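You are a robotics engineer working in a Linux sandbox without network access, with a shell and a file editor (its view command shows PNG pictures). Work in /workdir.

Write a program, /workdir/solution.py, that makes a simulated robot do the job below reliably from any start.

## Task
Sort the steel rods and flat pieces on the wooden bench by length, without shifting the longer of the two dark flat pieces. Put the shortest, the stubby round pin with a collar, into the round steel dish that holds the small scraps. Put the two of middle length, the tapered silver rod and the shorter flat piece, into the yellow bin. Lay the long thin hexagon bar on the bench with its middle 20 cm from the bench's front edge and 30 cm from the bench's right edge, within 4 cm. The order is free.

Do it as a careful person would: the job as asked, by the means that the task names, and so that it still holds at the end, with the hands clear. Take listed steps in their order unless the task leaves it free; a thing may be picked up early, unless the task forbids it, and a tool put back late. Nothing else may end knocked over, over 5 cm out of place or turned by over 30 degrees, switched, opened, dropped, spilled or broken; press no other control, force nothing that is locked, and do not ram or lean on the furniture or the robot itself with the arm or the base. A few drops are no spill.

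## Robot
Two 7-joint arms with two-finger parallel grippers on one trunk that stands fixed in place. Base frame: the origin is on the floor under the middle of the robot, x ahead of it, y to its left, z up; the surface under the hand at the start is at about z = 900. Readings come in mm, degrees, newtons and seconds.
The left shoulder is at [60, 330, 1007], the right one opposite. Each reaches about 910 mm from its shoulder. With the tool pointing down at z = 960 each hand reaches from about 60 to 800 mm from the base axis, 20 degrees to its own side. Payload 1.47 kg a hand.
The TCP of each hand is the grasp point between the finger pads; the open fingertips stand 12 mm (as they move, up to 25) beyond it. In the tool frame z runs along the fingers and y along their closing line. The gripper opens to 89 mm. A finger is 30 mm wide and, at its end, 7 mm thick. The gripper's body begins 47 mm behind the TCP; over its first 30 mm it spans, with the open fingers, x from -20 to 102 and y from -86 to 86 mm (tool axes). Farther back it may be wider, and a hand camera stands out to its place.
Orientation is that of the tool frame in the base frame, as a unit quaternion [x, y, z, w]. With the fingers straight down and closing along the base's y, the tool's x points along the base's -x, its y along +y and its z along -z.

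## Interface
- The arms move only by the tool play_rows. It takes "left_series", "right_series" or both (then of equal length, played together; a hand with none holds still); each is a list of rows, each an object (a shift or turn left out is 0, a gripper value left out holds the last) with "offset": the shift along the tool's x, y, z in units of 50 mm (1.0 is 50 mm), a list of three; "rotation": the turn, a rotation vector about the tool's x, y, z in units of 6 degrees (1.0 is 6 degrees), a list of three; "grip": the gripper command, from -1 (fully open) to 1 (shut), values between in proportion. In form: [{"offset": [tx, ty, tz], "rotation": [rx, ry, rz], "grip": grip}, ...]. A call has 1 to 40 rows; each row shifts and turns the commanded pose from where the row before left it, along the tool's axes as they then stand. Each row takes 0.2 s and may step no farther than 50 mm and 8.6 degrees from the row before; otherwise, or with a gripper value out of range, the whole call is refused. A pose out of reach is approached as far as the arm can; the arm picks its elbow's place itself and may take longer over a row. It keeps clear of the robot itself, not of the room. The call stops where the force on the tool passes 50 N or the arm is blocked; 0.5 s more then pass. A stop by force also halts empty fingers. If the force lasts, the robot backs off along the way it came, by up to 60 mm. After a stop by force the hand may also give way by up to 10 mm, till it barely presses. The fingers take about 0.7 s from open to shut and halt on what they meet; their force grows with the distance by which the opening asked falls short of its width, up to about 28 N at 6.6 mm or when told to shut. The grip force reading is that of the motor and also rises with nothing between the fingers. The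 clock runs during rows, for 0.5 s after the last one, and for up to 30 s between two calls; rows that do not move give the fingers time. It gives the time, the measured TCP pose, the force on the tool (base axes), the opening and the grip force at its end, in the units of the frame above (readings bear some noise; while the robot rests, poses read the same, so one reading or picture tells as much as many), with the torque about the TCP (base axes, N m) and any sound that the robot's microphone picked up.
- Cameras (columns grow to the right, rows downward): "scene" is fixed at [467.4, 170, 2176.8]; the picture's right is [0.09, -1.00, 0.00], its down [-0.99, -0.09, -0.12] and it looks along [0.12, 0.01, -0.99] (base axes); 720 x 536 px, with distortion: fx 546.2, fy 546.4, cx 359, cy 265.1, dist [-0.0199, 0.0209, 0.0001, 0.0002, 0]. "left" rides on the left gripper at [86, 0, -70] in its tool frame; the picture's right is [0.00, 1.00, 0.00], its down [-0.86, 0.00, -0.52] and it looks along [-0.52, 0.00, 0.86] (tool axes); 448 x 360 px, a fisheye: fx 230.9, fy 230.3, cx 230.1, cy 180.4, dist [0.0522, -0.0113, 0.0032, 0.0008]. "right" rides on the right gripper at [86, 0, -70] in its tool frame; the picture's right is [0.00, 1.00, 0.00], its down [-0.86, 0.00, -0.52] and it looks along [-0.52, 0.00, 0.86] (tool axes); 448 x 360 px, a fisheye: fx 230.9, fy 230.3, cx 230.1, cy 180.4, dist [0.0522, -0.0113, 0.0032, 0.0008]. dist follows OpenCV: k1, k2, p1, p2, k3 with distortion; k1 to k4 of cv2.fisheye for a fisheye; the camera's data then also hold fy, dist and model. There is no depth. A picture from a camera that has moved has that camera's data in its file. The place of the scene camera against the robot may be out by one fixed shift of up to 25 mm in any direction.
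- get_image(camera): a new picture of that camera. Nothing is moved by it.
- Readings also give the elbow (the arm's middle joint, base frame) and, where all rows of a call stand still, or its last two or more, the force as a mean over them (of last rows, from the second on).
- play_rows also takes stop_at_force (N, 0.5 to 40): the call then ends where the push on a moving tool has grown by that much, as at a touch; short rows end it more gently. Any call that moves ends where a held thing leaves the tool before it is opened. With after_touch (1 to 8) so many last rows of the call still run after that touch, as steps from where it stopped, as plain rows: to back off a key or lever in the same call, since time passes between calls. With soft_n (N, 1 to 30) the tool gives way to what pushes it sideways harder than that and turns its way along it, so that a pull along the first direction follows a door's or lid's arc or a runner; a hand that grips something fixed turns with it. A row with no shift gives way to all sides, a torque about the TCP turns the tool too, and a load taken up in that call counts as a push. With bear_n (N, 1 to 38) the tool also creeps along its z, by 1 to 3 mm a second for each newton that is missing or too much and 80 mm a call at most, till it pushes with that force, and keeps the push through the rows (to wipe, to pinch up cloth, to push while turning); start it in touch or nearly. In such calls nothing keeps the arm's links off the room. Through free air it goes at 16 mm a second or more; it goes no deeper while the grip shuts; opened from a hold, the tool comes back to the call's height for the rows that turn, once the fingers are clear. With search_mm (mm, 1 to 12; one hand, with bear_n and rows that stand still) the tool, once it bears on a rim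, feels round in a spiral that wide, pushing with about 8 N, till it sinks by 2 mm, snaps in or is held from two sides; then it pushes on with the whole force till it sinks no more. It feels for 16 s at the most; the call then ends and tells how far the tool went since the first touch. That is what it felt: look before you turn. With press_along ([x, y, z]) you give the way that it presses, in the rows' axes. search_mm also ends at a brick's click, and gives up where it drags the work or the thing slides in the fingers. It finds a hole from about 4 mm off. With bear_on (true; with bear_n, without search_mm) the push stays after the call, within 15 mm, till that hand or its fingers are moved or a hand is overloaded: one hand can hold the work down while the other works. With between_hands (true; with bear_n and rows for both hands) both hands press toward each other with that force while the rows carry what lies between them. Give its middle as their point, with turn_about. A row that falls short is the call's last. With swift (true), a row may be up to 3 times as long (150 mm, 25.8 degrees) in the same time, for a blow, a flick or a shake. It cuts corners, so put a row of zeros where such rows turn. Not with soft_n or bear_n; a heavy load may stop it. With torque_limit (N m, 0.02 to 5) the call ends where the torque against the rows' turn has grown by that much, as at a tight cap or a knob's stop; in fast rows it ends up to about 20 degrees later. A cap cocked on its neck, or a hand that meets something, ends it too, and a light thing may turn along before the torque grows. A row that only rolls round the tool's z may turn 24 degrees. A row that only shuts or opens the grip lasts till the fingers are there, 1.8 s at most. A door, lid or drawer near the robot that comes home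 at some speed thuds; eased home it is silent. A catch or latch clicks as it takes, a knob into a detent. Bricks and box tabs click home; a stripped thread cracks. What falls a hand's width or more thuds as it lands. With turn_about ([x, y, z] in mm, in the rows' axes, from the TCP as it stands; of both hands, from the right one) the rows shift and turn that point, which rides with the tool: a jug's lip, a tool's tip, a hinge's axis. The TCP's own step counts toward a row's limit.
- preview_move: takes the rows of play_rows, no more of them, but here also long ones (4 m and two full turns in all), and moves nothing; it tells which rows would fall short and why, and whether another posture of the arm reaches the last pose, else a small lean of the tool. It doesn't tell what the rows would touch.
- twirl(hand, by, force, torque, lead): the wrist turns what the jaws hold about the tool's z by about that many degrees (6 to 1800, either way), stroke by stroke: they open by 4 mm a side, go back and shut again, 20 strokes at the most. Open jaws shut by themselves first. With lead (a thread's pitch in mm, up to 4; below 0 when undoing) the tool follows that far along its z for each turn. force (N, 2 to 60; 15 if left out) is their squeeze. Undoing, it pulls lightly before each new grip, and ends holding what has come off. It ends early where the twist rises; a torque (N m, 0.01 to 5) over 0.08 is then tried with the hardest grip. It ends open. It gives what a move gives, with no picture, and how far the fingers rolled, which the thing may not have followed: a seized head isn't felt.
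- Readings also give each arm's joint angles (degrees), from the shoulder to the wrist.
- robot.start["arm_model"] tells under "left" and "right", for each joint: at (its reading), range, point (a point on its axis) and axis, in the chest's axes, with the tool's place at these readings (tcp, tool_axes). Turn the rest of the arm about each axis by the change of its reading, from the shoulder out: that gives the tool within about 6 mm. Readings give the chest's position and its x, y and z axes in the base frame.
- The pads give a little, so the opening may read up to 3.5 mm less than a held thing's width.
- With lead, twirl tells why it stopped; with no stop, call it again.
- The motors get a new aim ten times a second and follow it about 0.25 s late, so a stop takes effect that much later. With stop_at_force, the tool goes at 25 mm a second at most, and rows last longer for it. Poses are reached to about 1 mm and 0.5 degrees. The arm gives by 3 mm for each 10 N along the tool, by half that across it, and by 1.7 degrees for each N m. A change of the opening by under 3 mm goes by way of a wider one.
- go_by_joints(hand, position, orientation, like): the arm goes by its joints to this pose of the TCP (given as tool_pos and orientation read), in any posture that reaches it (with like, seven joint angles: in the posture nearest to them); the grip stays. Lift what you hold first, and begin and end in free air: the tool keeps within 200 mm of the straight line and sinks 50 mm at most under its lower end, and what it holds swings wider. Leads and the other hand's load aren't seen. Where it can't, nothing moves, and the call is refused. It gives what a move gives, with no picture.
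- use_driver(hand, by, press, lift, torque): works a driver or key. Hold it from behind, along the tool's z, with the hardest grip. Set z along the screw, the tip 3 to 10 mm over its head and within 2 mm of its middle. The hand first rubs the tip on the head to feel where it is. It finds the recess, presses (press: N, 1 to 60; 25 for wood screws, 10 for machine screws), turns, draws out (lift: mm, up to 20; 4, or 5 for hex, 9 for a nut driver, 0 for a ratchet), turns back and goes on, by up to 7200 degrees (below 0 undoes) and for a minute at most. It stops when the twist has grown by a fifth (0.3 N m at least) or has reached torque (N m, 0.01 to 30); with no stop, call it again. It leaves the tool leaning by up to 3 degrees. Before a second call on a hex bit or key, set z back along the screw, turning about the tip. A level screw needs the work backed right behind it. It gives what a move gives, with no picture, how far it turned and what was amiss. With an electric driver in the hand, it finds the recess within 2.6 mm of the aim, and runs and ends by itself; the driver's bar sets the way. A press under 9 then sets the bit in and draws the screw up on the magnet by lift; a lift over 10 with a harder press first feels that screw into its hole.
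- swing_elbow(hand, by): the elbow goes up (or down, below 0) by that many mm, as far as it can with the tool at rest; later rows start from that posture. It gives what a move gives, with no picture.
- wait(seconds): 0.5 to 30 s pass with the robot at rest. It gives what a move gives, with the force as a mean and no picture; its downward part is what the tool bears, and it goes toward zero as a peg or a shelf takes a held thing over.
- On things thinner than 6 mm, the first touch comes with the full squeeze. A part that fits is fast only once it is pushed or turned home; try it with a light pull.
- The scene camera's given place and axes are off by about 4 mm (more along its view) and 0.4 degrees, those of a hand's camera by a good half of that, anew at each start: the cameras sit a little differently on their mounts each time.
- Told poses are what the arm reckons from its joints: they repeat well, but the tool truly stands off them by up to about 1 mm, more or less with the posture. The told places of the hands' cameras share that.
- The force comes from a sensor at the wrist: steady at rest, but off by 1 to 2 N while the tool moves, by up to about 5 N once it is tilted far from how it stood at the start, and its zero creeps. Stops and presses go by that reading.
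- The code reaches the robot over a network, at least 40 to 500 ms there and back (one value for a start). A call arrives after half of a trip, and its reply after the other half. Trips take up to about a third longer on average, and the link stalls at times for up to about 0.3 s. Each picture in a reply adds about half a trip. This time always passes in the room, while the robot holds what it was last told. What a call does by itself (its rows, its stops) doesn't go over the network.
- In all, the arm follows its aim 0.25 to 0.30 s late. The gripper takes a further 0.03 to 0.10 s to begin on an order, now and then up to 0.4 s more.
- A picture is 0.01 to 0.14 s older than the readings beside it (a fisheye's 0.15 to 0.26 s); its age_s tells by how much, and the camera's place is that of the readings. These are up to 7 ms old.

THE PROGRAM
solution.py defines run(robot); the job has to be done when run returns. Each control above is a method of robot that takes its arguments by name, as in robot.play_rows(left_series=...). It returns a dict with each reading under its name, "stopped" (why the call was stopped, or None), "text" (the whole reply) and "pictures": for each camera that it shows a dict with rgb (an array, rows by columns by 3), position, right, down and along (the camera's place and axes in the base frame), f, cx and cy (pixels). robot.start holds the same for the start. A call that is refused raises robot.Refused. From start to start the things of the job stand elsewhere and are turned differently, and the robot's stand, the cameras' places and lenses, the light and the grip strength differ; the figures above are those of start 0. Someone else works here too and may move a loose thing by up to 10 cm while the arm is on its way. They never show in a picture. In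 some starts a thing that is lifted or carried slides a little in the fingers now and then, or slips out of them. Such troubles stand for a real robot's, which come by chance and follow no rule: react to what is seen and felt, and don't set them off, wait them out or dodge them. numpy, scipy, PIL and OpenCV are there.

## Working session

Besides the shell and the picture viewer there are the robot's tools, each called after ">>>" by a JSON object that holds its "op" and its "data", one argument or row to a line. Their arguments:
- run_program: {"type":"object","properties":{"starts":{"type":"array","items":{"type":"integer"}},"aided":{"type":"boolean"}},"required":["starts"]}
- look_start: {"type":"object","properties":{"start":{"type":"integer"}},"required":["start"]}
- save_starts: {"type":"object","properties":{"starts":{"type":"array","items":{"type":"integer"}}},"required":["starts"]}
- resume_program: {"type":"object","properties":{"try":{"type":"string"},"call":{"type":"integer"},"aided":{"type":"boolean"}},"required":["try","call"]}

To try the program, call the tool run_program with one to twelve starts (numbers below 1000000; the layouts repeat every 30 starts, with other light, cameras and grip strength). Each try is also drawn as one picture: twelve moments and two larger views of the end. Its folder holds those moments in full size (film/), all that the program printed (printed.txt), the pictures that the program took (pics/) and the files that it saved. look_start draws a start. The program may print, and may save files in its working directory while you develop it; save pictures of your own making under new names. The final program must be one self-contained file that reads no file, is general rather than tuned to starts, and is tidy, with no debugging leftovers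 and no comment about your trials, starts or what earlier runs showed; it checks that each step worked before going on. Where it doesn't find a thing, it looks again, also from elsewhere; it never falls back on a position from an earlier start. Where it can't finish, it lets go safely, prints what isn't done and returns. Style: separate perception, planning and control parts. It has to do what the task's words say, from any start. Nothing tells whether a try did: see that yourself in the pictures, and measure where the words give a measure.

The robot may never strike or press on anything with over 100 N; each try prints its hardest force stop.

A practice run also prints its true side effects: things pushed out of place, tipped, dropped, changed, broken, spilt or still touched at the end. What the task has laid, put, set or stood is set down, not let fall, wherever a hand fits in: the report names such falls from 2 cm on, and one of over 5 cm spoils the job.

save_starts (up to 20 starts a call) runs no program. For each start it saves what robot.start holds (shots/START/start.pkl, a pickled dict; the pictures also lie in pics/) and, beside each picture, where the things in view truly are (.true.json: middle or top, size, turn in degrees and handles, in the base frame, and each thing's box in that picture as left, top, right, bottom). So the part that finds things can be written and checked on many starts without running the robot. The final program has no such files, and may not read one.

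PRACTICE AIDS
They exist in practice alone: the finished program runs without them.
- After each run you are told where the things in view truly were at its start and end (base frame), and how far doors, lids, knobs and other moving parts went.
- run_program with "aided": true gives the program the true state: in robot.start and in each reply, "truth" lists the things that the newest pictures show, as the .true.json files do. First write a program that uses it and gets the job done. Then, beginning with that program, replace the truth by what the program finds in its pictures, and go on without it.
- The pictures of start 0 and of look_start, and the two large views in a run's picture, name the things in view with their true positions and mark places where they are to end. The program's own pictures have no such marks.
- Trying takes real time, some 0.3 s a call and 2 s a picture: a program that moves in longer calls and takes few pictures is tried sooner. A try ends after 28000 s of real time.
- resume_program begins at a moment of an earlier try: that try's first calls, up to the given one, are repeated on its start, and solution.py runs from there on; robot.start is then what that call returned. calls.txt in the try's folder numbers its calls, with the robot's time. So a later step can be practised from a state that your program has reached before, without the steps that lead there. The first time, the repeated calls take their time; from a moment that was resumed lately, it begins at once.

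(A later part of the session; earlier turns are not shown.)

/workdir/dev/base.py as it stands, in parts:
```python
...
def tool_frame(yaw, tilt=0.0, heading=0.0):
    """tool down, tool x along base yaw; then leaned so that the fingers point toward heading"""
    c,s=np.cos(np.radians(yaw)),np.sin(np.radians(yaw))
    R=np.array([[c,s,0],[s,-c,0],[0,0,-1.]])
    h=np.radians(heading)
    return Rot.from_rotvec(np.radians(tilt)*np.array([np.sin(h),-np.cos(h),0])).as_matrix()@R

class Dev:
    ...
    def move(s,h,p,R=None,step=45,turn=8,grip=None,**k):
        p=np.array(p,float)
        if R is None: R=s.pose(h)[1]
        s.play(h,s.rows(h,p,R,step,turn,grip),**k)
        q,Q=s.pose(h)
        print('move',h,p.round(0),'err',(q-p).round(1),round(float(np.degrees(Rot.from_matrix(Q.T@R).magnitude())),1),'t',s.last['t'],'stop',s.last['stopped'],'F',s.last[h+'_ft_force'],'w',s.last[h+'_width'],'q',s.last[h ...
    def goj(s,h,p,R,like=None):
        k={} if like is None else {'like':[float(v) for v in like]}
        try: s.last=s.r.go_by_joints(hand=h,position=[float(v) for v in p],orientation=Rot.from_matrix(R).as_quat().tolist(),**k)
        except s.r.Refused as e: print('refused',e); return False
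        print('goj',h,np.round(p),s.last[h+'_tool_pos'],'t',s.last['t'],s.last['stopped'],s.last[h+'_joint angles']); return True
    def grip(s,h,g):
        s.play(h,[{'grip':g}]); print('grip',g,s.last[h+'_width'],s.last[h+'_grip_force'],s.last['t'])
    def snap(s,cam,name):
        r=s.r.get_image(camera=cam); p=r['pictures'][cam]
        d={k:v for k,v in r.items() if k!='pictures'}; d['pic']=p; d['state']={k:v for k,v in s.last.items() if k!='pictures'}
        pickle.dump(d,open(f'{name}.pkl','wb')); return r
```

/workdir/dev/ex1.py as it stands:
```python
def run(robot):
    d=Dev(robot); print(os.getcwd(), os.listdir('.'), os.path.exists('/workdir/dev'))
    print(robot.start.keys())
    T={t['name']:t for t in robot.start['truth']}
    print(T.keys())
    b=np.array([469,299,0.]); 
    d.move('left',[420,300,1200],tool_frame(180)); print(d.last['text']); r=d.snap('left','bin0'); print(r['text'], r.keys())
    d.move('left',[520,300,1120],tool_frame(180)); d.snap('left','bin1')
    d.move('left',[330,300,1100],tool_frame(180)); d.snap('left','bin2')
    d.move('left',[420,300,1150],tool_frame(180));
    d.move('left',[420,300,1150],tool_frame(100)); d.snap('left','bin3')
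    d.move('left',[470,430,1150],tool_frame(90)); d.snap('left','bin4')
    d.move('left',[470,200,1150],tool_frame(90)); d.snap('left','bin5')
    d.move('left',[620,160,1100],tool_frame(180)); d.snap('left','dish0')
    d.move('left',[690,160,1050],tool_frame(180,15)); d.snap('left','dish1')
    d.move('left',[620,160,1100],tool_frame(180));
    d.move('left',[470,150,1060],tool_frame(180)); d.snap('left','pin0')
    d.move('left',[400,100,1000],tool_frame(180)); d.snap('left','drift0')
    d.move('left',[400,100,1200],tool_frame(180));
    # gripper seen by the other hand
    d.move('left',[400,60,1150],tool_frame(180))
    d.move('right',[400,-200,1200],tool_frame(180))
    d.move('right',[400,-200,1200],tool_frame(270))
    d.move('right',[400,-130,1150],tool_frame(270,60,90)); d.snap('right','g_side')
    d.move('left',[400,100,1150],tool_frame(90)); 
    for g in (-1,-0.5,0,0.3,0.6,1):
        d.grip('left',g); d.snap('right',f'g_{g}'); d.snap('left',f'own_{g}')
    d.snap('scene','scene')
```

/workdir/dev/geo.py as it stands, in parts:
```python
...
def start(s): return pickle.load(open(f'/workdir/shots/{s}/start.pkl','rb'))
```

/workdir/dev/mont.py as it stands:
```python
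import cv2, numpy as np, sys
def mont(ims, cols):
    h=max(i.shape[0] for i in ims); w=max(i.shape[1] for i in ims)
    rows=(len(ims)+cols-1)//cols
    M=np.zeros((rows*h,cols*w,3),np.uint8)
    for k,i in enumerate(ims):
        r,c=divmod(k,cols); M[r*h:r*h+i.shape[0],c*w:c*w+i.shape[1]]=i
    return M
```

View /workdir/runs/003_start12/film.png

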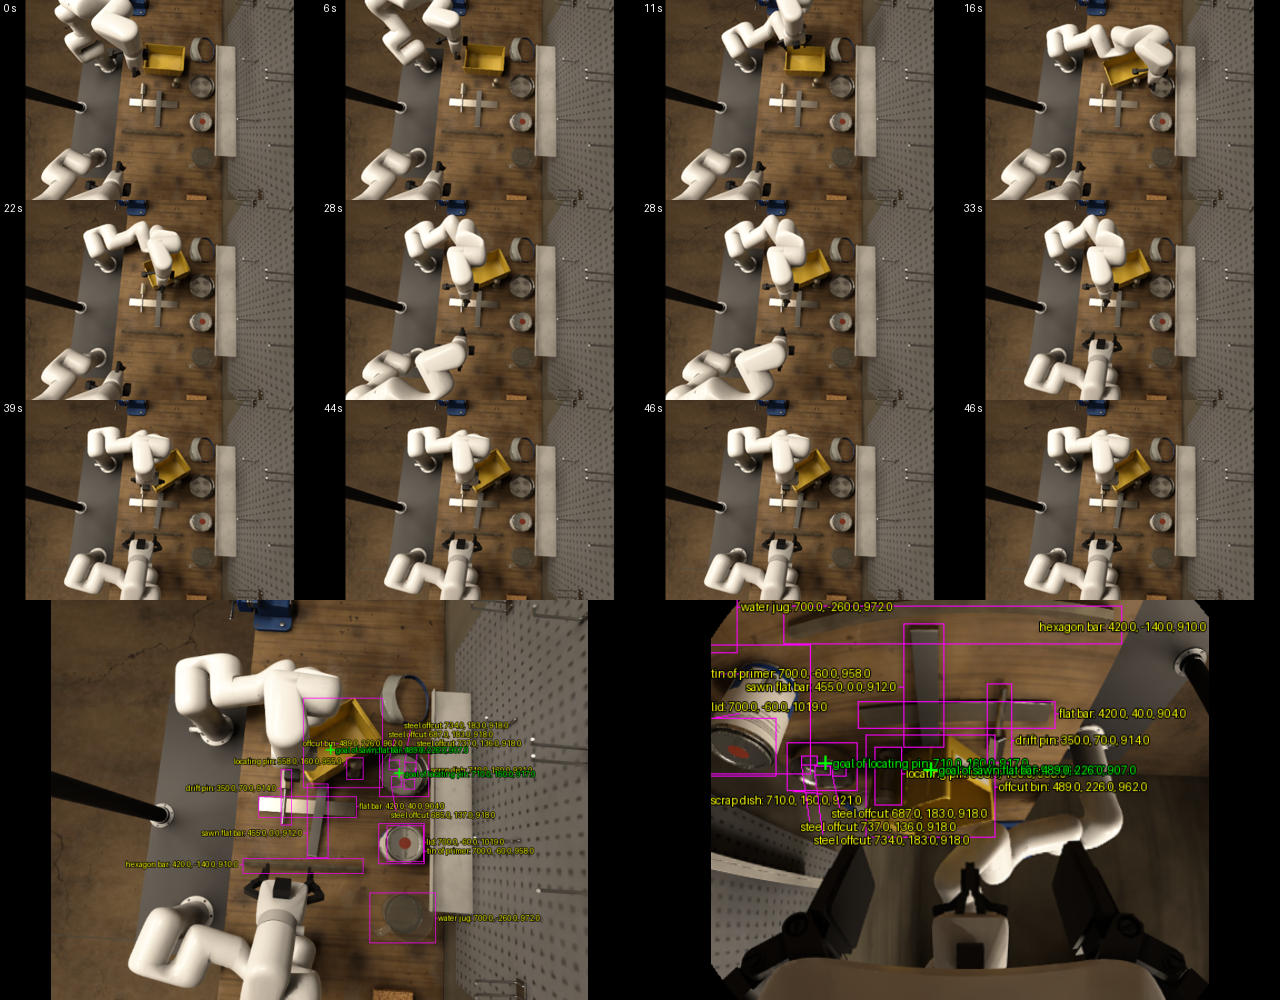

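```bash
cd /workdir; cat > dev/show.py <<'E'
import sys,pickle; sys.path.insert(0,'/workdir/dev')
from mont import *
d=sys.argv[1]; sc=float(sys.argv[2]); cols=int(sys.argv[3]); ims=[]
for n in sys.argv[4:]:
    p=pickle.load(open(f'{d}/{n}.pkl','rb'))['pic']; i=cv2.resize(np.ascontiguousarray(p['rgb'][...,::-1]),None,fx=sc,fy=sc,interpolation=cv2.INTER_CUBIC); cv2.putText(i,n,(5,25),0,0.8,(0,255,0),2); ims.append(i)
cv2.imwrite('/workdir/v/a.png',mont(ims,cols))
E
python3 dev/show.py runs/003_start12 1.5 3 bin0 bin1 bin2 bin3 dish0 dish1 pin0 drift0 g_-1; python3 -c "
import pickle
for n in ('dish1','pin0','g_1'):
  for t in pickle.load(open(f'runs/003_start12/{n}.pkl','rb'))['truth']: print(n,t)
" | grep -v -e 'flat' -e hexa | cut -c1-220
```

```text
dish1 {'name': 'locating pin', 'centre': [552.0, 167.0, 955.0], 'size': [44.0, 44.0, 110.0], 'yaw': 178.0, 'tilt': 0, 'foot_top_z': [900.0, 1010.0]}
dish1 {'name': 'scrap dish', 'centre': [710.0, 160.0, 921.0], 'size': [150.0, 146.0, 42.0], 'yaw': 180.0, 'tilt': 0, 'foot_top_z': [900.0, 942.0]}
dish1 {'name': 'drift pin', 'centre': [350.0, 70.0, 914.0], 'size': [180.0, 32.0, 28.0], 'yaw': -90.0, 'tilt': 0, 'foot_top_z': [900.0, 928.0]}
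dish1 {'name': 'offcut bin', 'centre': [487.0, 240.0, 962.0], 'size': [150.0, 235.0, 125.0], 'yaw': -64.0, 'tilt': 0, 'foot_top_z': [900.0, 1025.0], 'handles': [[385.0, 189.0, 965.0]]}
dish1 {'name': 'fitting bench top', 'top': [525.0, -20.0, 900.0], 'size': [1248.0, 638.0], 'yaw': -90.0}
dish1 {'name': 'steel offcut', 'centre': [687.0, 183.0, 918.0], 'size': [34.0, 28.0, 8.0], 'yaw': -110.0, 'tilt': 0, 'foot_top_z': [914.0, 922.0]}
dish1 {'name': 'steel offcut', 'centre': [685.0, 137.0, 918.0], 'size': [34.0, 28.0, 8.0], 'yaw': 30.0, 'tilt': 0, 'foot_top_z': [914.0, 922.0]}
dish1 {'name': 'steel offcut', 'centre': [737.0, 136.0, 918.0], 'size': [34.0, 28.0, 8.0], 'yaw': -40.0, 'tilt': 0, 'foot_top_z': [914.0, 922.0]}
dish1 {'name': 'steel offcut', 'centre': [734.0, 183.0, 918.0], 'size': [34.0, 28.0, 8.0], 'yaw': 180.0, 'tilt': 0, 'foot_top_z': [914.0, 922.0]}
dish1 {'name': 'lid', 'centre': [700.0, -60.0, 1019.0], 'size': [99.0, 99.0, 4.0], 'yaw': 180.0, 'tilt': 0, 'foot_top_z': [1018.0, 1021.0]}
dish1 {'name': 'tin of primer', 'centre': [700.0, -60.0, 958.0], 'size': [106.0, 106.0, 117.0], 'yaw': 180.0, 'tilt': 0, 'foot_top_z': [900.0, 1017.0]}
dish1 {'name': 'safety goggles', 'centre': [710.0, 400.0, 937.0], 'size': [164.0, 159.0, 76.0], 'yaw': -90.0, 'tilt': 1, 'foot_top_z': [899.0, 976.0]}
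dish1 {'name': 'water jug', 'centre': [700.0, -260.0, 972.0], 'size': [173.0, 120.0, 145.0], 'yaw': -150.0, 'tilt': 0, 'foot_top_z': [900.0, 1045.0], 'handles': [[630.0, -300.0, 980.0]]}
pin0 {'name': 'locating pin', 'centre': [553.0, 166.0, 955.0], 'size': [44.0, 44.0, 110.0], 'yaw': 178.0, 'tilt': 0, 'foot_top_z': [900.0, 1010.0]}
pin0 {'name': 'scrap dish', 'centre': [710.0, 160.0, 921.0], 'size': [150.0, 146.0, 42.0], 'yaw': 180.0, 'tilt': 0, 'foot_top_z': [900.0, 942.0]}
pin0 {'name': 'drift pin', 'centre': [350.0, 70.0, 914.0], 'size': [180.0, 32.0, 28.0], 'yaw': -90.0, 'tilt': 0, 'foot_top_z': [900.0, 928.0]}
pin0 {'name': 'offcut bin', 'centre': [487.0, 239.0, 962.0], 'size': [150.0, 235.0, 125.0], 'yaw': -64.0, 'tilt': 0, 'foot_top_z': [900.0, 1025.0], 'handles': [[385.0, 188.0, 965.0]]}
pin0 {'name': 'fitting bench top', 'top': [525.0, -20.0, 900.0], 'size': [1248.0, 638.0], 'yaw': -90.0}
pin0 {'name': 'steel offcut', 'centre': [687.0, 183.0, 918.0], 'size': [34.0, 28.0, 8.0], 'yaw': -110.0, 'tilt': 0, 'foot_top_z': [914.0, 922.0]}
pin0 {'name': 'steel offcut', 'centre': [685.0, 137.0, 918.0], 'size': [34.0, 28.0, 8.0], 'yaw': 30.0, 'tilt': 0, 'foot_top_z': [914.0, 922.0]}
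pin0 {'name': 'steel offcut', 'centre': [737.0, 136.0, 918.0], 'size': [34.0, 28.0, 8.0], 'yaw': -40.0, 'tilt': 0, 'foot_top_z': [914.0, 922.0]}
pin0 {'name': 'steel offcut', 'centre': [734.0, 183.0, 918.0], 'size': [34.0, 28.0, 8.0], 'yaw': 180.0, 'tilt': 0, 'foot_top_z': [914.0, 922.0]}
pin0 {'name': 'lid', 'centre': [700.0, -60.0, 1019.0], 'size': [99.0, 99.0, 4.0], 'yaw': 180.0, 'tilt': 0, 'foot_top_z': [1018.0, 1021.0]}
pin0 {'name': 'tin of primer', 'centre': [700.0, -60.0, 958.0], 'size': [106.0, 106.0, 117.0], 'yaw': 180.0, 'tilt': 0, 'foot_top_z': [900.0, 1017.0]}
pin0 {'name': 'safety goggles', 'centre': [710.0, 400.0, 937.0], 'size': [164.0, 159.0, 76.0], 'yaw': -90.0, 'tilt': 1, 'foot_top_z': [899.0, 976.0]}
g_1 {'name': 'locating pin', 'centre': [558.0, 160.0, 955.0], 'size': [44.0, 44.0, 110.0], 'yaw': 173.0, 'tilt': 0, 'foot_top_z': [900.0, 1010.0]}
g_1 {'name': 'scrap dish', 'centre': [710.0, 160.0, 921.0], 'size': [150.0, 146.0, 42.0], 'yaw': 180.0, 'tilt': 0, 'foot_top_z': [900.0, 942.0]}
g_1 {'name': 'drift pin', 'centre': [350.0, 70.0, 914.0], 'size': [180.0, 32.0, 28.0], 'yaw': -90.0, 'tilt': 0, 'foot_top_z': [900.0, 928.0]}
g_1 {'name': 'offcut bin', 'centre': [489.0, 226.0, 962.0], 'size': [150.0, 235.0, 125.0], 'yaw': -55.0, 'tilt': 0, 'foot_top_z': [900.0, 1025.0], 'handles': [[395.0, 160.0, 965.0]]}
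g_1 {'name': 'fitting bench top', 'top': [525.0, -20.0, 900.0], 'size': [1248.0, 638.0], 'yaw': -90.0}
g_1 {'name': 'lid', 'centre': [700.0, -60.0, 1019.0], 'size': [99.0, 99.0, 4.0], 'yaw': 180.0, 'tilt': 0, 'foot_top_z': [1018.0, 1021.0]}
g_1 {'name': 'steel offcut', 'centre': [685.0, 137.0, 918.0], 'size': [34.0, 28.0, 8.0], 'yaw': 30.0, 'tilt': 0, 'foot_top_z': [914.0, 922.0]}
g_1 {'name': 'steel offcut', 'centre': [687.0, 183.0, 918.0], 'size': [34.0, 28.0, 8.0], 'yaw': -110.0, 'tilt': 0, 'foot_top_z': [914.0, 922.0]}
g_1 {'name': 'water jug', 'centre': [700.0, -260.0, 972.0], 'size': [173.0, 120.0, 145.0], 'yaw': -150.0, 'tilt': 0, 'foot_top_z': [900.0, 1045.0], 'handles': [[630.0, -300.0, 980.0]]}
g_1 {'name': 'tin of primer', 'centre': [700.0, -60.0, 958.0], 'size': [106.0, 106.0, 117.0], 'yaw': 180.0, 'tilt': 0, 'foot_top_z': [900.0, 1017.0]}
g_1 {'name': 'steel offcut', 'centre': [737.0, 136.0, 918.0], 'size': [34.0, 28.0, 8.0], 'yaw': -40.0, 'tilt': 0, 'foot_top_z': [914.0, 922.0]}
g_1 {'name': 'steel offcut', 'centre': [734.0, 183.0, 918.0], 'size': [34.0, 28.0, 8.0], 'yaw': 180.0, 'tilt': 0, 'foot_top_z': [914.0, 922.0]}
```

View /workdir/v/a.png

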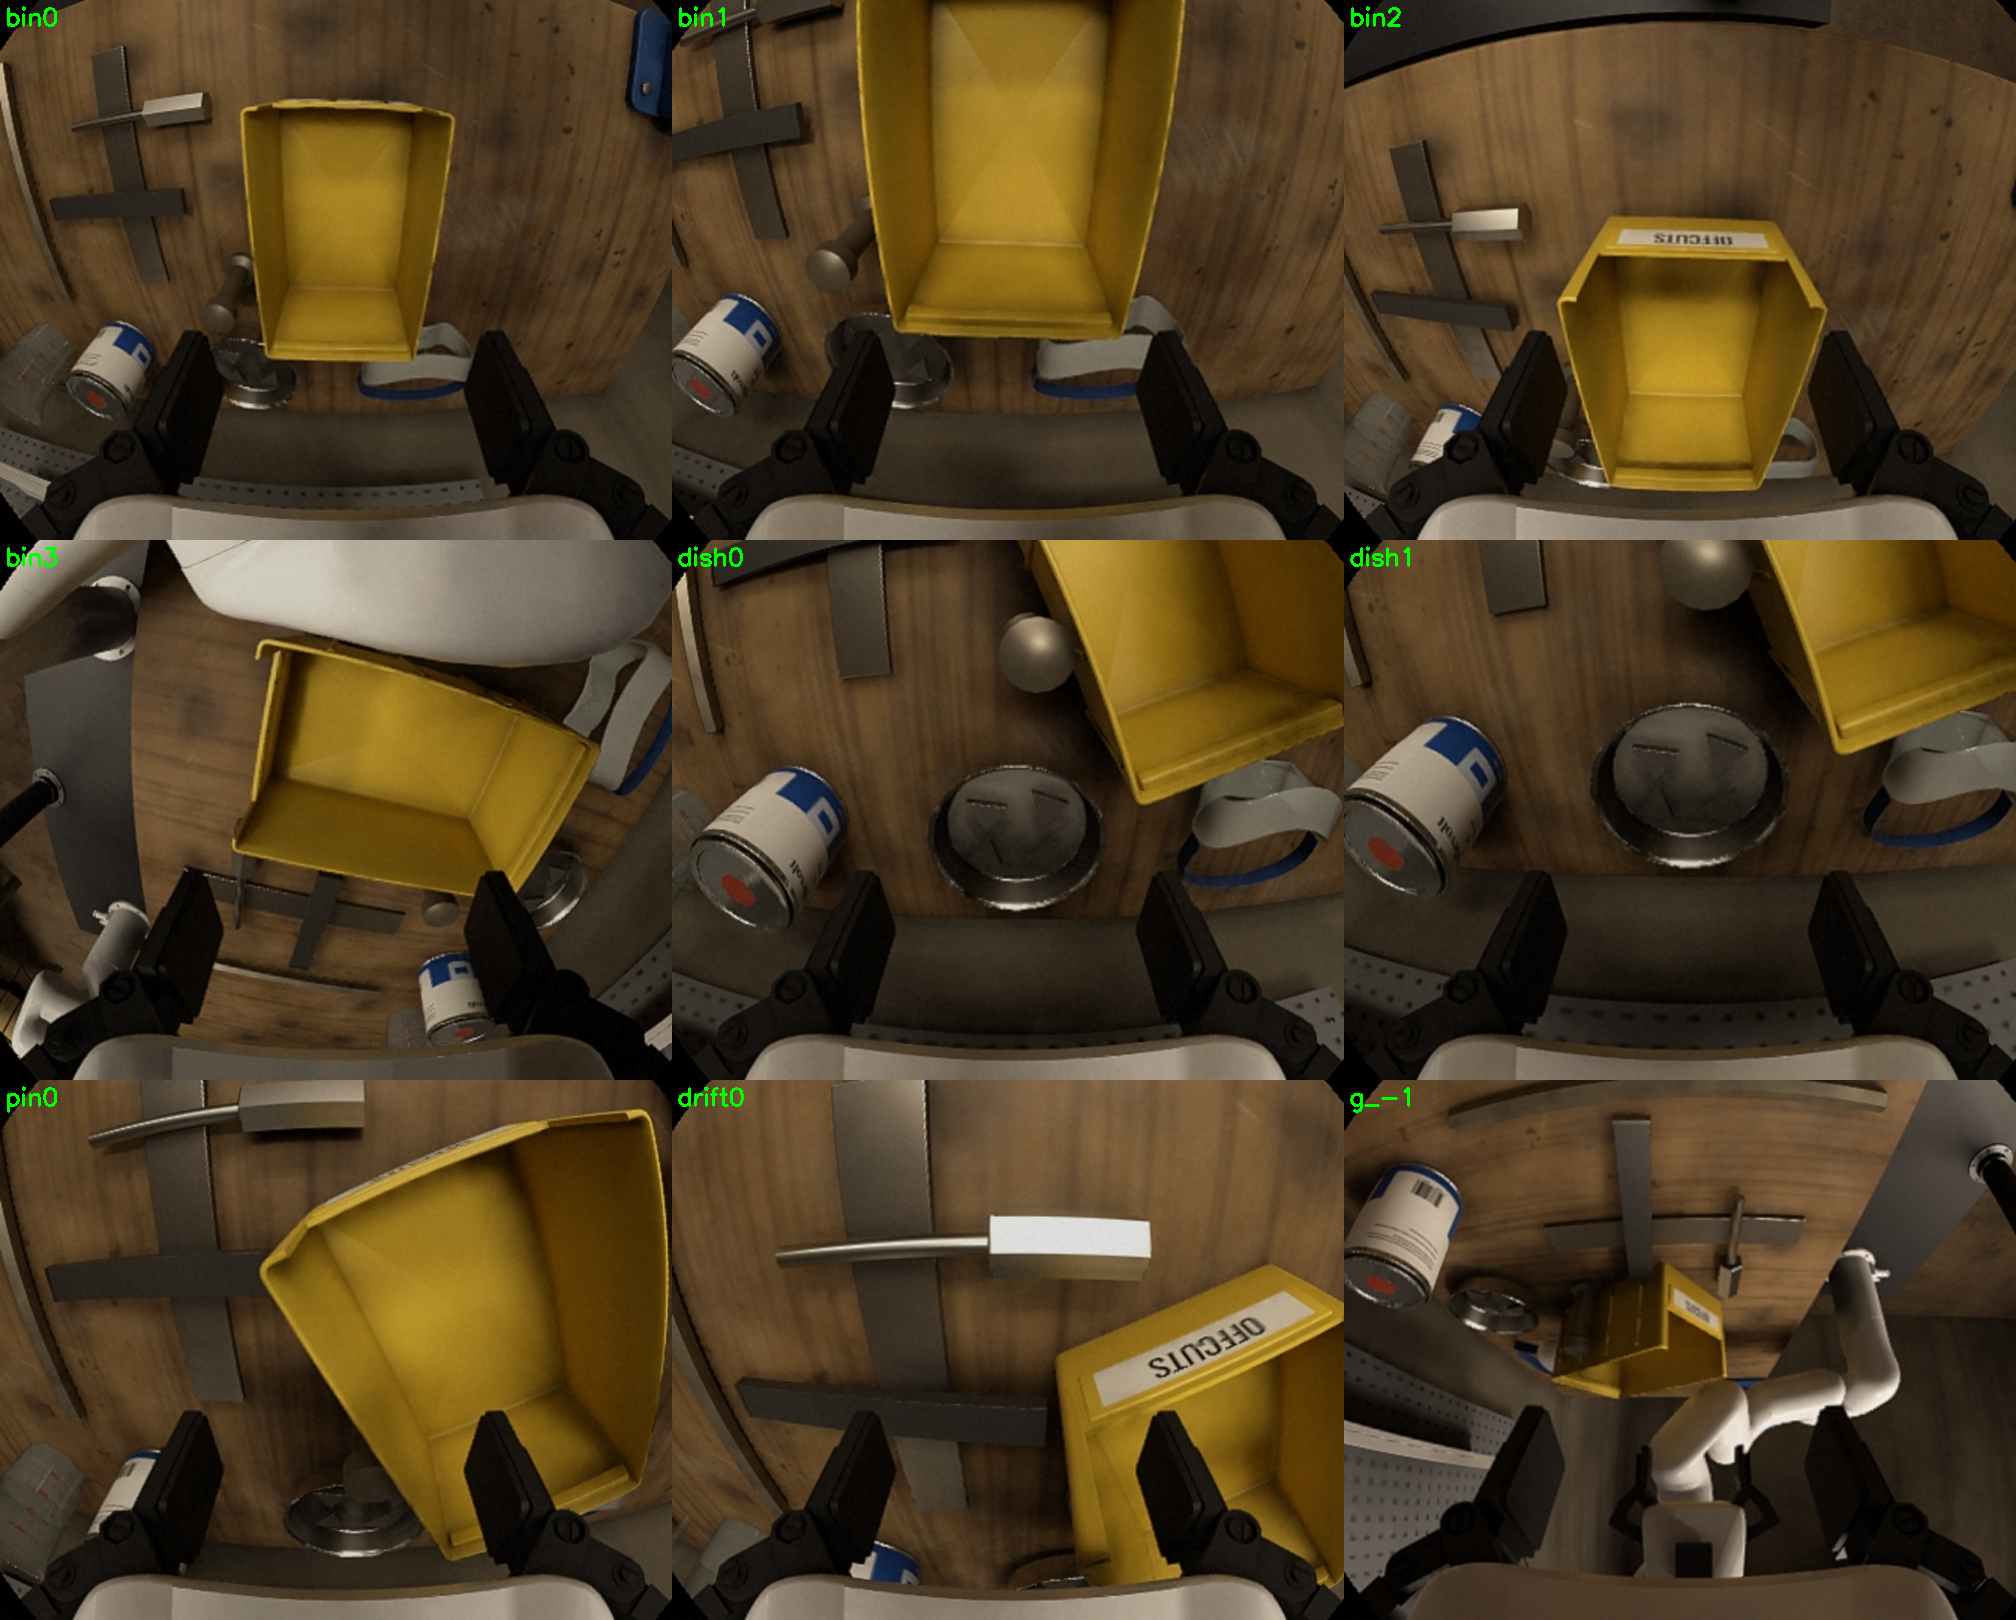

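```bash
cd /workdir; cat > dev/kin.py <<'E'
import numpy as np
from scipy.spatial.transform import Rotation as Rot
def rot(axis, a):
    x,y,z=axis; K=np.array([[0,-z,y],[z,0,-x],[-y,x,0]]); return np.eye(3)+np.sin(a)*K+(1-np.cos(a))*K@K
class Kin:
    def __init__(s,start,h):
        m=start['arm_model'][h]; C=np.array(start['chest axes'],float).T; o=np.array(start['chest position'],float)
        s.at=np.array(m['at']); s.lo,s.hi=np.array(m['range']).T
        s.P=np.array(m['point'])@C.T+o; s.A=np.array(m['axis'])@C.T; s.A/=np.linalg.norm(s.A,axis=1)[:,None]
        s.tcp=C@np.array(m['tcp'])+o; s.R=Rot.from_matrix(C@np.array(m['tool_axes']).T).as_matrix()
    def fk(s,q):
        R=np.eye(3); t=np.zeros(3); P=[];A=[]
        for i in range(7):
            P.append(R@s.P[i]+t); A.append(R@s.A[i])
            Q=rot(s.A[i],np.radians(q[i]-s.at[i])); t=t+R@(s.P[i]-Q@s.P[i]); R=R@Q
        return R@s.tcp+t,R@s.R,np.array(P),np.array(A)
    def ik(s,p,R,q0,fix=2,it=60):
        q=np.array(q0,float); free=[i for i in range(7) if i!=fix]
        for _ in range(it):
            t,Q,P,A=s.fk(q); e=np.r_[p-t,200*Rot.from_matrix(R@Q.T).as_rotvec()]
            if np.linalg.norm(e)<0.05: break
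            J=np.r_[np.cross(A,t-P).T,200*A.T][:,free]
            d=np.degrees(J.T@np.linalg.solve(J@J.T+25*np.eye(6),e)); d*=min(1,20/np.abs(d).max()); q[free]+=d
        return q,np.linalg.norm(e)
E
cat > /tmp/a.py <<'E'
import sys; sys.path.insert(0,'dev')
from geo import *; from kin import *; from base import tool_frame
np.set_printoptions(suppress=True,precision=2,linewidth=150)
for st in (0,2,7,17):
  d=start(st)
  for h in ('left','right'):
    k=Kin(d,h); print(st,h,k.at)
    if st in(0,2):
        t,R,P,A=k.fk(np.zeros(7)); print(t,R.T.ravel()); print(np.c_[P,A])
E
python3 /tmp/a.py; python3 -c "
import sys; sys.path.insert(0,'dev')
from geo import *
for s in range(30):
    d=start(s); print(s,d['left_joint angles'],d['right_joint angles'])"
```

```text
0 left [  56.82  -29.41  -10.01   76.79   -6.62  132.02 -136.32]
[ -41.19  330.29 1889.22] [-1. -0. -0.  0. -1. -0. -0. -0.  1.]
[[  60.    330.2  1007.      0.      0.     -1.  ]
 [  60.    330.2  1007.     -0.      1.      0.  ]
 [  59.97  330.15 1299.97    0.      0.     -1.  ]
 [ 112.48  330.16 1299.98   -0.      1.      0.  ]
 [  34.95  330.23 1642.47    0.      0.     -1.  ]
 [  34.95  330.23 1642.47    0.      1.     -0.  ]
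 [ -41.1   330.23 1739.42    0.      0.     -1.  ]]
0 right [-58.4  -39.53  27.82  99.19  19.26 115.55 152.3 ]
[ -41.2  -329.9  1889.31] [-1.  0.  0. -0. -1. -0.  0. -0.  1.]
[[  60.   -329.8  1007.      0.      0.      1.  ]
 [  60.   -329.8  1007.      0.      1.      0.  ]
 [  60.04 -329.83 1299.98    0.     -0.      1.  ]
 [ 112.46 -329.78 1299.99    0.      1.      0.  ]
 [  34.88 -329.82 1642.51   -0.     -0.      1.  ]
 [  34.88 -329.82 1642.51    0.      1.      0.  ]
 [ -41.21 -329.85 1739.51    0.     -0.      1.  ]]
2 left [  54.87  -23.34  -18.46   90.31   -7.77  111.78 -145.16]
[ -40.68  329.94 1889.39] [-1.  0.  0. -0. -1. -0.  0. -0.  1.]
[[  60.13  329.98 1007.1     0.      0.     -1.  ]
 [  60.13  329.98 1007.1     0.      1.      0.  ]
 [  60.15  329.95 1300.07   -0.      0.     -1.  ]
 [ 112.66  329.94 1300.14    0.      1.      0.  ]
 [  35.28  329.96 1642.61   -0.      0.     -1.  ]
 [  35.28  329.96 1642.61    0.      1.      0.  ]
 [ -40.72  330.   1739.59   -0.      0.     -1.  ]]
2 right [  66.75  -20.64  -25.54   93.14   -9.09  105.44 -139.82]
[ -41.26 -329.91 1889.43] [-1.  0. -0. -0. -1. -0. -0. -0.  1.]
[[  59.87 -330.02 1007.1     0.      0.      1.  ]
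 [  59.87 -330.02 1007.1     0.      1.      0.  ]
 [  59.85 -329.99 1300.11   -0.      0.      1.  ]
 [ 112.36 -330.01 1300.11    0.      1.      0.  ]
 [  34.85 -330.01 1642.62    0.     -0.      1.  ]
 [  34.85 -330.01 1642.62    0.      1.      0.  ]
 [ -41.21 -329.99 1739.63   -0.     -0.      1.  ]]
7 left [-44.82 -15.29  -8.08  71.51  -2.54 123.54 125.97]
7 right [  44.57   -7.06    4.92   82.95    0.61  104.1  -130.38]
17 left [-51.81  -8.01  -1.88  83.91  -0.26 104.01 126.19]
17 right [  90.99  -53.09  -32.53   96.58  -32.57  126.89 -130.99]
0 [56.8, -29.4, -10.0, 76.8, -6.6, 132.0, -136.3] [-58.4, -39.5, 27.8, 99.2, 19.3, 115.6, 152.3]
1 [79.6, -35.3, -27.7, 87.6, -18.6, 123.2, -134.0] [35.5, -2.9, 4.1, 78.4, 0.1, 104.6, -140.4]
2 [54.9, -23.3, -18.5, 90.3, -7.8, 111.8, -145.2] [66.8, -20.6, -25.5, 93.1, -9.1, 105.4, -139.8]
3 [61.9, -22.4, -22.9, 84.5, -9.5, 116.1, -143.6] [43.9, -6.3, 4.4, 76.8, 0.5, 109.4, -131.5]
4 [52.7, -21.0, -9.0, 74.4, -4.2, 126.2, -138.3] [60.4, -14.0, -21.6, 84.2, -5.4, 108.8, -142.3]
5 [86.3, -46.9, -27.2, 99.4, -23.1, 122.0, -125.8] [-57.6, -38.3, 27.6, 97.4, 18.7, 116.3, 153.3]
6 [49.4, -24.3, -7.6, 72.6, -4.2, 131.3, -140.3] [42.1, 2.9, 11.4, 64.6, -0.7, 112.5, -126.6]
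7 [-44.8, -15.3, -8.1, 71.5, -2.5, 123.5, 126.0] [44.6, -7.1, 4.9, 83.0, 0.6, 104.1, -130.4]
8 [80.7, -28.0, -32.5, 91.2, -15.8, 112.1, -134.7] [93.8, -34.4, -53.8, 80.3, -31.1, 117.8, -150.5]
9 [-54.7, -19.5, 3.7, 81.4, 1.4, 118.1, 129.5] [39.4, -9.5, 4.8, 74.7, 0.9, 114.7, -135.4]
10 [42.9, -16.9, -1.1, 80.9, -0.3, 116.0, -138.3] [68.9, -24.6, -26.6, 95.5, -11.2, 106.4, -138.9]
11 [-47.0, -18.7, -6.5, 79.1, -2.4, 119.4, 125.6] [34.2, -5.0, 4.0, 80.8, 0.4, 104.2, -141.8]
12 [58.4, -17.6, -20.6, 84.9, -6.7, 111.6, -143.8] [67.1, -39.3, -30.3, 92.8, -21.8, 120.5, -148.8]
13 [57.4, -20.5, -12.0, 69.8, -5.5, 130.3, -137.4] [45.4, -5.7, 4.9, 81.5, 0.5, 104.2, -129.5]
14 [41.7, -22.0, -2.8, 79.1, -1.3, 122.8, -141.5] [38.9, -11.2, 5.5, 80.2, 1.2, 111.0, -135.2]
15 [49.3, -16.8, -14.4, 85.3, -4.3, 111.0, -146.1] [33.9, -8.4, 8.8, 69.8, 1.5, 118.5, -136.7]
16 [95.4, -29.0, -49.5, 88.4, -23.0, 109.8, -138.5] [67.7, -42.8, -30.5, 98.6, -22.9, 117.9, -146.7]
17 [-51.8, -8.0, -1.9, 83.9, -0.3, 104.0, 126.2] [91.0, -53.1, -32.5, 96.6, -32.6, 126.9, -131.0]
18 [58.1, -22.7, -12.0, 73.6, -5.8, 128.4, -136.6] [39.0, -10.9, 5.8, 80.9, 1.2, 109.9, -134.7]
19 [51.8, -21.3, -8.0, 81.6, -3.3, 119.5, -137.3] [40.7, -15.2, 0.9, 78.7, 0.4, 116.4, -138.2]
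20 [55.0, -27.1, -9.9, 80.1, -5.6, 126.6, -137.2] [38.9, -13.2, 4.6, 82.2, 1.2, 110.9, -136.2]
21 [52.3, -18.4, -9.1, 71.2, -3.6, 127.1, -138.5] [41.6, -8.9, 2.9, 72.7, 0.5, 116.3, -135.3]
22 [54.9, -21.6, -10.3, 75.3, -4.7, 125.8, -137.5] [61.0, -2.6, -20.0, 77.9, -0.9, 104.5, -139.2]
23 [44.2, -15.6, -2.2, 76.6, -0.7, 119.0, -138.3] [68.3, -20.2, -26.6, 88.5, -9.6, 109.3, -140.3]
24 [70.1, -34.4, -24.4, 90.8, -15.7, 120.2, -138.5] [42.7, -4.9, 6.3, 75.5, 0.5, 109.4, -130.7]
25 [42.9, -12.7, -1.8, 69.0, -0.5, 123.7, -139.0] [52.7, -12.7, -14.8, 88.1, -3.4, 104.2, -142.6]
26 [-54.8, -16.5, 0.0, 74.7, 0.0, 121.8, 125.3] [35.5, -2.9, 4.1, 78.4, 0.2, 104.5, -140.3]
27 [37.2, -8.0, 7.7, 73.9, 1.2, 114.1, -134.7] [58.0, -20.8, -12.1, 72.7, -5.5, 127.6, -136.5]
28 [73.1, -21.3, -29.7, 84.3, -11.4, 114.0, -139.6] [39.6, -14.5, 2.0, 77.9, 0.6, 116.6, -138.3]
29 [-42.2, -8.4, -15.9, 83.9, -2.4, 104.1, 121.4] [61.0, -2.8, -20.0, 78.1, -0.9, 104.5, -139.2]
```

```bash
cd /workdir; cat >> dev/kin.py <<'E'
def upright(k,p,R,hand):
    """elbow-up solution"""
    S=k.P[0]; az=np.degrees(np.arctan2(p[1]-S[1],p[0]-S[0])); best=None
    q0=np.array([az*k.A[0][2],10,0,80,0,80,0.])
    t,Q,_,_=k.fk(q0); 
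    for q7 in (0,120,-120):
        q0[6]=q7; q,e=k.ik(p,R,q0); q[6]=(q[6]+180)%360-180
        if e<0.5: return q
    return None
E
cat > solution.py <<'E'
import sys; sys.path.insert(0,'/workdir/dev')
from base import *; from kin import *
np.set_printoptions(suppress=True,precision=1,linewidth=150)
def run(robot):
    d=Dev(robot); K={h:Kin(robot.start,h) for h in ('left','right')}
    def go(h,p,R):
        q=upright(K[h],np.array(p,float),R,h); print('want',q); return d.goj(h,p,R,q)
    go('left',[450,330,1200],tool_frame(150)); print(d.last['text'][-300:])
    for y in (60,-30,-120,-160,-70,20,110):
        d.move('left',[450,330,1200],tool_frame(y))
    go('left',[450,330,1200],tool_frame(0))
    d.move('left',[500,0,1100],tool_frame(-90))
    d.move('left',[450,550,1200],tool_frame(0))
    d.move('left',[450,550,1200],tool_frame(100))
    go('left',[250,200,1100],tool_frame(0))
    go('left',[400,100,1200],tool_frame(-90))
    # right camera looks along +y at the left gripper
    def cam_pose(c,along,down):
        along=np.array(along,float); down=np.array(down,float); s,cc=0.5176,0.8556
        z=cc*along-s*down; x=-s*along-cc*down; R=np.c_[x,np.cross(z,x),z]; return np.array(c)-R@[86,0,-70],R
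    p,R=cam_pose([400,-170,1260],[0,1,0],[0,0,1])
    go('right',p,R)
    for g in (-1,-0.3,0.1,0.3,1):
        d.grip('left',g); d.snap('right',f'f_{g}')
    d.grip('left',-1)
    for y in (0,90,135):
        go('left',[400,100,1200],tool_frame(y)); d.snap('right',f'y_{y}')
    d.grip('left',0); go('left',[400,100,1200],tool_frame(90)); d.snap('right','y_90h')
    go('left',[760,200,1150],tool_frame(-10,50,-10)); d.snap('right','far0'); d.snap('scene','far0s');d.snap('left','far0l')
    p,R=cam_pose([500,-200,1150],[0,1,0],[0,0,1]); go('right',p,R); d.snap('right','far1')
    go('left',[850,200,1080],tool_frame(-10,55,-10)); d.snap('right','far2'); d.snap('scene','far2s');d.snap('left','far2l')
    p,R=cam_pose([650,-100,1100],[0,1,0],[0,0,1]); go('right',p,R); d.snap('right','far3')
E
```

```text
(no output)
```

>>> {"op": "run_program", "data": {
  "starts": [2],
  "aided": true
}}

```text
start 2: the program ran to its end; ended at 95 s after 47 calls; force stops 0; side effects: none; picture: runs/004_start2/film.png
truly, at the start (base frame, mm): locating pin middle [727.0, 138.0, 955.0], turned 7.0 degrees; scrap dish middle [910.0, 146.0, 921.0], turned 163.0 degrees; drift pin middle [550.0, 70.0, 914.0], turned -90.0 degrees; offcut bin middle [569.0, 362.0, 962.0], turned 2.0 degrees; sawn flat bar middle [653.0, 9.0, 912.0], turned -90.0 degrees; hexagon bar middle [620.0, -140.0, 910.0], turned 180.0 degrees; fitting bench top top [725.0, -20.0, 900.0], turned -90.0 degrees; flat bar middle [620.0, 40.0, 904.0], turned 180.0 degrees
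truly, at the end (base frame, mm): locating pin middle [727.0, 138.0, 955.0], turned 7.0 degrees; scrap dish middle [910.0, 146.0, 921.0], turned 163.0 degrees; drift pin middle [550.0, 70.0, 914.0], turned -90.0 degrees; offcut bin middle [569.0, 362.0, 962.0], turned 2.0 degrees; sawn flat bar middle [653.0, 9.0, 912.0], turned -90.0 degrees; hexagon bar middle [620.0, -140.0, 910.0], turned 180.0 degrees; fitting bench top top [725.0, -20.0, 900.0], turned -90.0 degrees; flat bar middle [620.0, 40.0, 904.0], turned 180.0 degrees; steel offcut middle [894.0, 175.0, 918.0], turned -127.0 degrees; steel offcut middle [879.0, 131.0, 918.0], turned 13.0 degrees; steel offcut middle [940.0, 161.0, 918.0], turned 163.0 degrees; steel offcut middle [929.0, 115.0, 918.0], turned -57.0 degrees; safety goggles middle [910.0, 400.0, 937.0], turned -90.0 degrees; lid middle [900.0, -60.0, 1019.0], turned 180.0 degrees; tin of primer middle [900.0, -60.0, 958.0], turned 180.0 degrees; water jug middle [900.0, -260.0, 972.0], turned -150.0 degrees
truly, parts that move: right fitting bench drawer slides from 0 (shut) to 415 (open) mm: 0 at the start, 0 to 0 on the way, 0 at the end; vice jaw slides from 0 (shut) to 80 (open) mm: -0 at the start, -0 to -0 on the way, -0 at the end; vice screw bar turns from 0 (shut) to 200 (open) degrees: -0 at the start, -0 to -0 on the way, -0 at the end
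e F [-0.1, 0.0, 0.0] w 88.9 q [2.9, -11.7, -2.5, 90.5, -0.4, 100.9, 110.0] []
want [ -0.  -11.5   0.   90.4  -0.  101.1  -0. ]
goj left [ 450  330 1200] [450.1, 329.8, 1199.9] t 32.1 None [1.5, -11.5, -1.2, 90.4, -0.3, 101.1, 0.1]
move left [ 500.    0. 1100.] err [1.6 0.2 0.1] 0.3 t 35.6 stop None F [0.0, -0.2, -0.4] w 88.9 q [22.6, 16.9, 18.1, 74.3, -5.3, 89.7, -49.8] []
move left [ 450.  550. 1200.] err [-1.4  0.8 -1.6] 0.6 t 39.2 stop None F [-0.1, 0.2, 0.1] w 88.9 q [-13.2, -0.2, -16.8, 78.5, 0.6, 101.7, -29.7] []
move left [ 450.  550. 1200.] err [ 0.1 -0.2 -0.8] 0.4 t 42.9 stop None F [0.0, -0.1, 0.1] w 88.9 q [-13.2, -0.1, -16.0, 78.3, -0.4, 101.7, 70.6] []
want [ 34.3 -47.7   0.  133.3   0.   94.4  34.4]
goj left [ 250  200 1100] [248.9, 199.7, 1100.1] t 45.1 None [33.6, -47.9, 0.6, 133.3, 0.4, 94.4, 34.1]
want [ 34.1  -7.6   0.   86.4   0.  101.2 -55.9]
goj left [ 400  100 1200] [400.0, 100.1, 1199.8] t 48.0 None [34.7, -7.7, -0.5, 86.6, -0.2, 101.0, -55.8]
want [  9.9 -22.3   0.  105.9  57.8  85.  100.6]
goj right [ 400.  -66. 1297.] [400.4, -66.0, 1297.4] t 53.8 None [11.7, -22.4, -1.2, 105.9, 57.0, 84.3, 100.9]
grip -1 88.9 0.0 55.0
grip -0.3 58.0 0.0 57.3
grip 0.1 40.0 0.1 59.3
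grip 0.3 31.0 0.1 61.2
grip 1 0.0 22.6 63.2
grip -1 88.9 0.0 65.6
want [ 34.   -7.6   0.   86.4  -0.  101.2  34.1]
goj left [ 400  100 1200] [400.2, 99.9, 1200.0] t 68.6 None [28.3, -7.5, 5.1, 86.3, 0.8, 101.2, 33.6]
want [ 34.1  -7.6   0.   86.4  -0.  101.2 124.1]
goj left [ 400  100 1200] [399.8, 100.1, 1200.2] t 72.3 None [28.1, -7.8, 5.3, 86.5, 0.6, 101.0, 123.4]
want [ 34.1  -7.6   0.   86.4  -0.  101.2 169.1]
goj left [ 400  100 1200] [399.9, 100.3, 1200.2] t 74.9 None [31.9, -7.6, 2.0, 86.4, 0.0, 101.2, 168.9]
grip 0 44.3 0.1 77.2
want [ 34.1  -7.6   0.   86.4  -0.  101.2 124.1]
goj left [ 400  100 1200] [400.0, 100.2, 1200.3] t 79.3 None [33.7, -7.7, 0.4, 86.6, -0.1, 101.0, 124.1]
want [10.5 14.4  0.  92.8 -1.1 22.8  1.4]
goj left [ 760  200 1150] [759.8, 200.5, 1150.4] t 83.4 None [9.9, 14.3, 0.7, 92.9, -1.8, 22.6, 2.0]
want [  4.3  -7.3   0.  107.2  59.7  81.3  83.7]
goj right [ 500.  -96. 1187.] [498.9, -95.7, 1188.0] t 87.6 None [5.4, -7.5, -1.0, 107.3, 59.6, 81.2, 83.9]
want [ 9.4 34.4  0.  78.2  2.3 12.4 -2.6]
goj left [ 850  200 1080] [849.6, 200.1, 1080.1] t 89.8 None [7.9, 34.4, 1.9, 78.2, -0.2, 12.5, -1.1]
want [13.6 26.6  0.  72.7 60.1 73.6 88.9]
goj right [ 650.    4. 1137.] [649.5, 4.8, 1137.4] t 93.6 None [11.2, 26.7, 3.5, 72.8, 58.7, 73.0, 89.4]
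```

```bash
cd /workdir; head -22 runs/004_start2/printed.txt | cut -c1-200; python3 dev/show.py runs/004_start2 1.4 3 f_-1 f_0.1 f_1 y_0 y_90 y_90h far1 far2 far3
```

```text
want [ -0.  -11.6   0.   90.4  -0.  101.1 150. ]
goj left [ 450  330 1200] [450.2, 329.7, 1199.6] t 6.8 None [1.1, -11.5, -0.8, 90.4, -0.3, 101.2, 150.2]
t_force: [0.0, -0.2, 0.0]
right_torque: [0.03, 0.0, 0.0]
right_width: 88.9
right_grip_force: 0.1
right_joint angles: [66.7, -20.7, -25.5, 93.2, -9.1, 105.4, -139.8]
right_elbow: [57.0, -393.0, 1298.0]
chest position: [0.0, -0.0, 1007.1]
chest axes: [[1.0, 0.0, 0.0], [0.0, 1.0, 0.0], [0.0, 0.0, 1.0]]
move left [ 450.  330. 1200.] err [ 0.4  0.2 -0.3] 0.1 t 10.1 stop None F [0.2, 0.0, 0.1] w 88.9 q [8.3, -11.6, -6.8, 90.4, -1.5, 101.1, 61.4] []
move left [ 450.  330. 1200.] err [-0.1  0.5  0.8] 0.1 t 13.5 stop None F [0.0, 0.1, 0.1] w 88.9 q [15.9, -11.9, -13.1, 90.3, -2.7, 101.2, -27.5] []
move left [ 450.  330. 1200.] err [ 0.  -0.4 -1.4] 0.3 t 16.8 stop None F [-0.2, 0.0, -0.3] w 88.9 q [24.1, -12.5, -19.7, 90.7, -4.1, 101.1, -116.1] []
move left [ 450.  330. 1200.] err [0.  1.  0.7] 0.2 t 18.7 stop None F [0.0, -0.1, 0.0] w 88.9 q [27.8, -12.5, -22.9, 90.0, -4.8, 101.7, -155.3] []
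move left [ 450.  330. 1200.] err [-0.4 -1.3 -1.2] 0.4 t 22.1 stop None F [-0.5, -0.4, -0.5] w 88.9 q [17.6, -12.2, -14.3, 90.8, -3.0, 100.9, -66.6] []
move left [ 450.  330. 1200.] err [-0.2  0.3  0.4] 0.2 t 25.5 stop None F [-0.3, 0.0, 0.1] w 88.9 q [12.3, -11.7, -10.1, 90.3, -2.2, 101.2, 22.1] []
move left [ 450.  330. 1200.] err [0.  0.6 0.7] 0.4 t 28.8 stop None F [-0.1, 0.0, 0.0] w 88.9 q [2.9, -11.7, -2.5, 90.5, -0.4, 100.9, 110.0] []
want [ -0.  -11.5   0.   90.4  -0.  101.1  -0. ]
goj left [ 450  330 1200] [450.1, 329.8, 1199.9] t 32.1 None [1.5, -11.5, -1.2, 90.4, -0.3, 101.1, 0.1]
move left [ 500.    0. 1100.] err [1.6 0.2 0.1] 0.3 t 35.6 stop None F [0.0, -0.2, -0.4] w 88.9 q [22.6, 16.9, 18.1, 74.3, -5.3, 89.7, -49.8] []
move left [ 450.  550. 1200.] err [-1.4  0.8 -1.6] 0.6 t 39.2 stop None F [-0.1, 0.2, 0.1] w 88.9 q [-13.2, -0.2, -16.8, 78.5, 0.6, 101.7, -29.7] []
move left [ 450.  550. 1200.] err [ 0.1 -0.2 -0.8] 0.4 t 42.9 stop None F [0.0, -0.1, 0.1] w 88.9 q [-13.2, -0.1, -16.0, 78.3, -0.4, 101.7, 70.6] []
```

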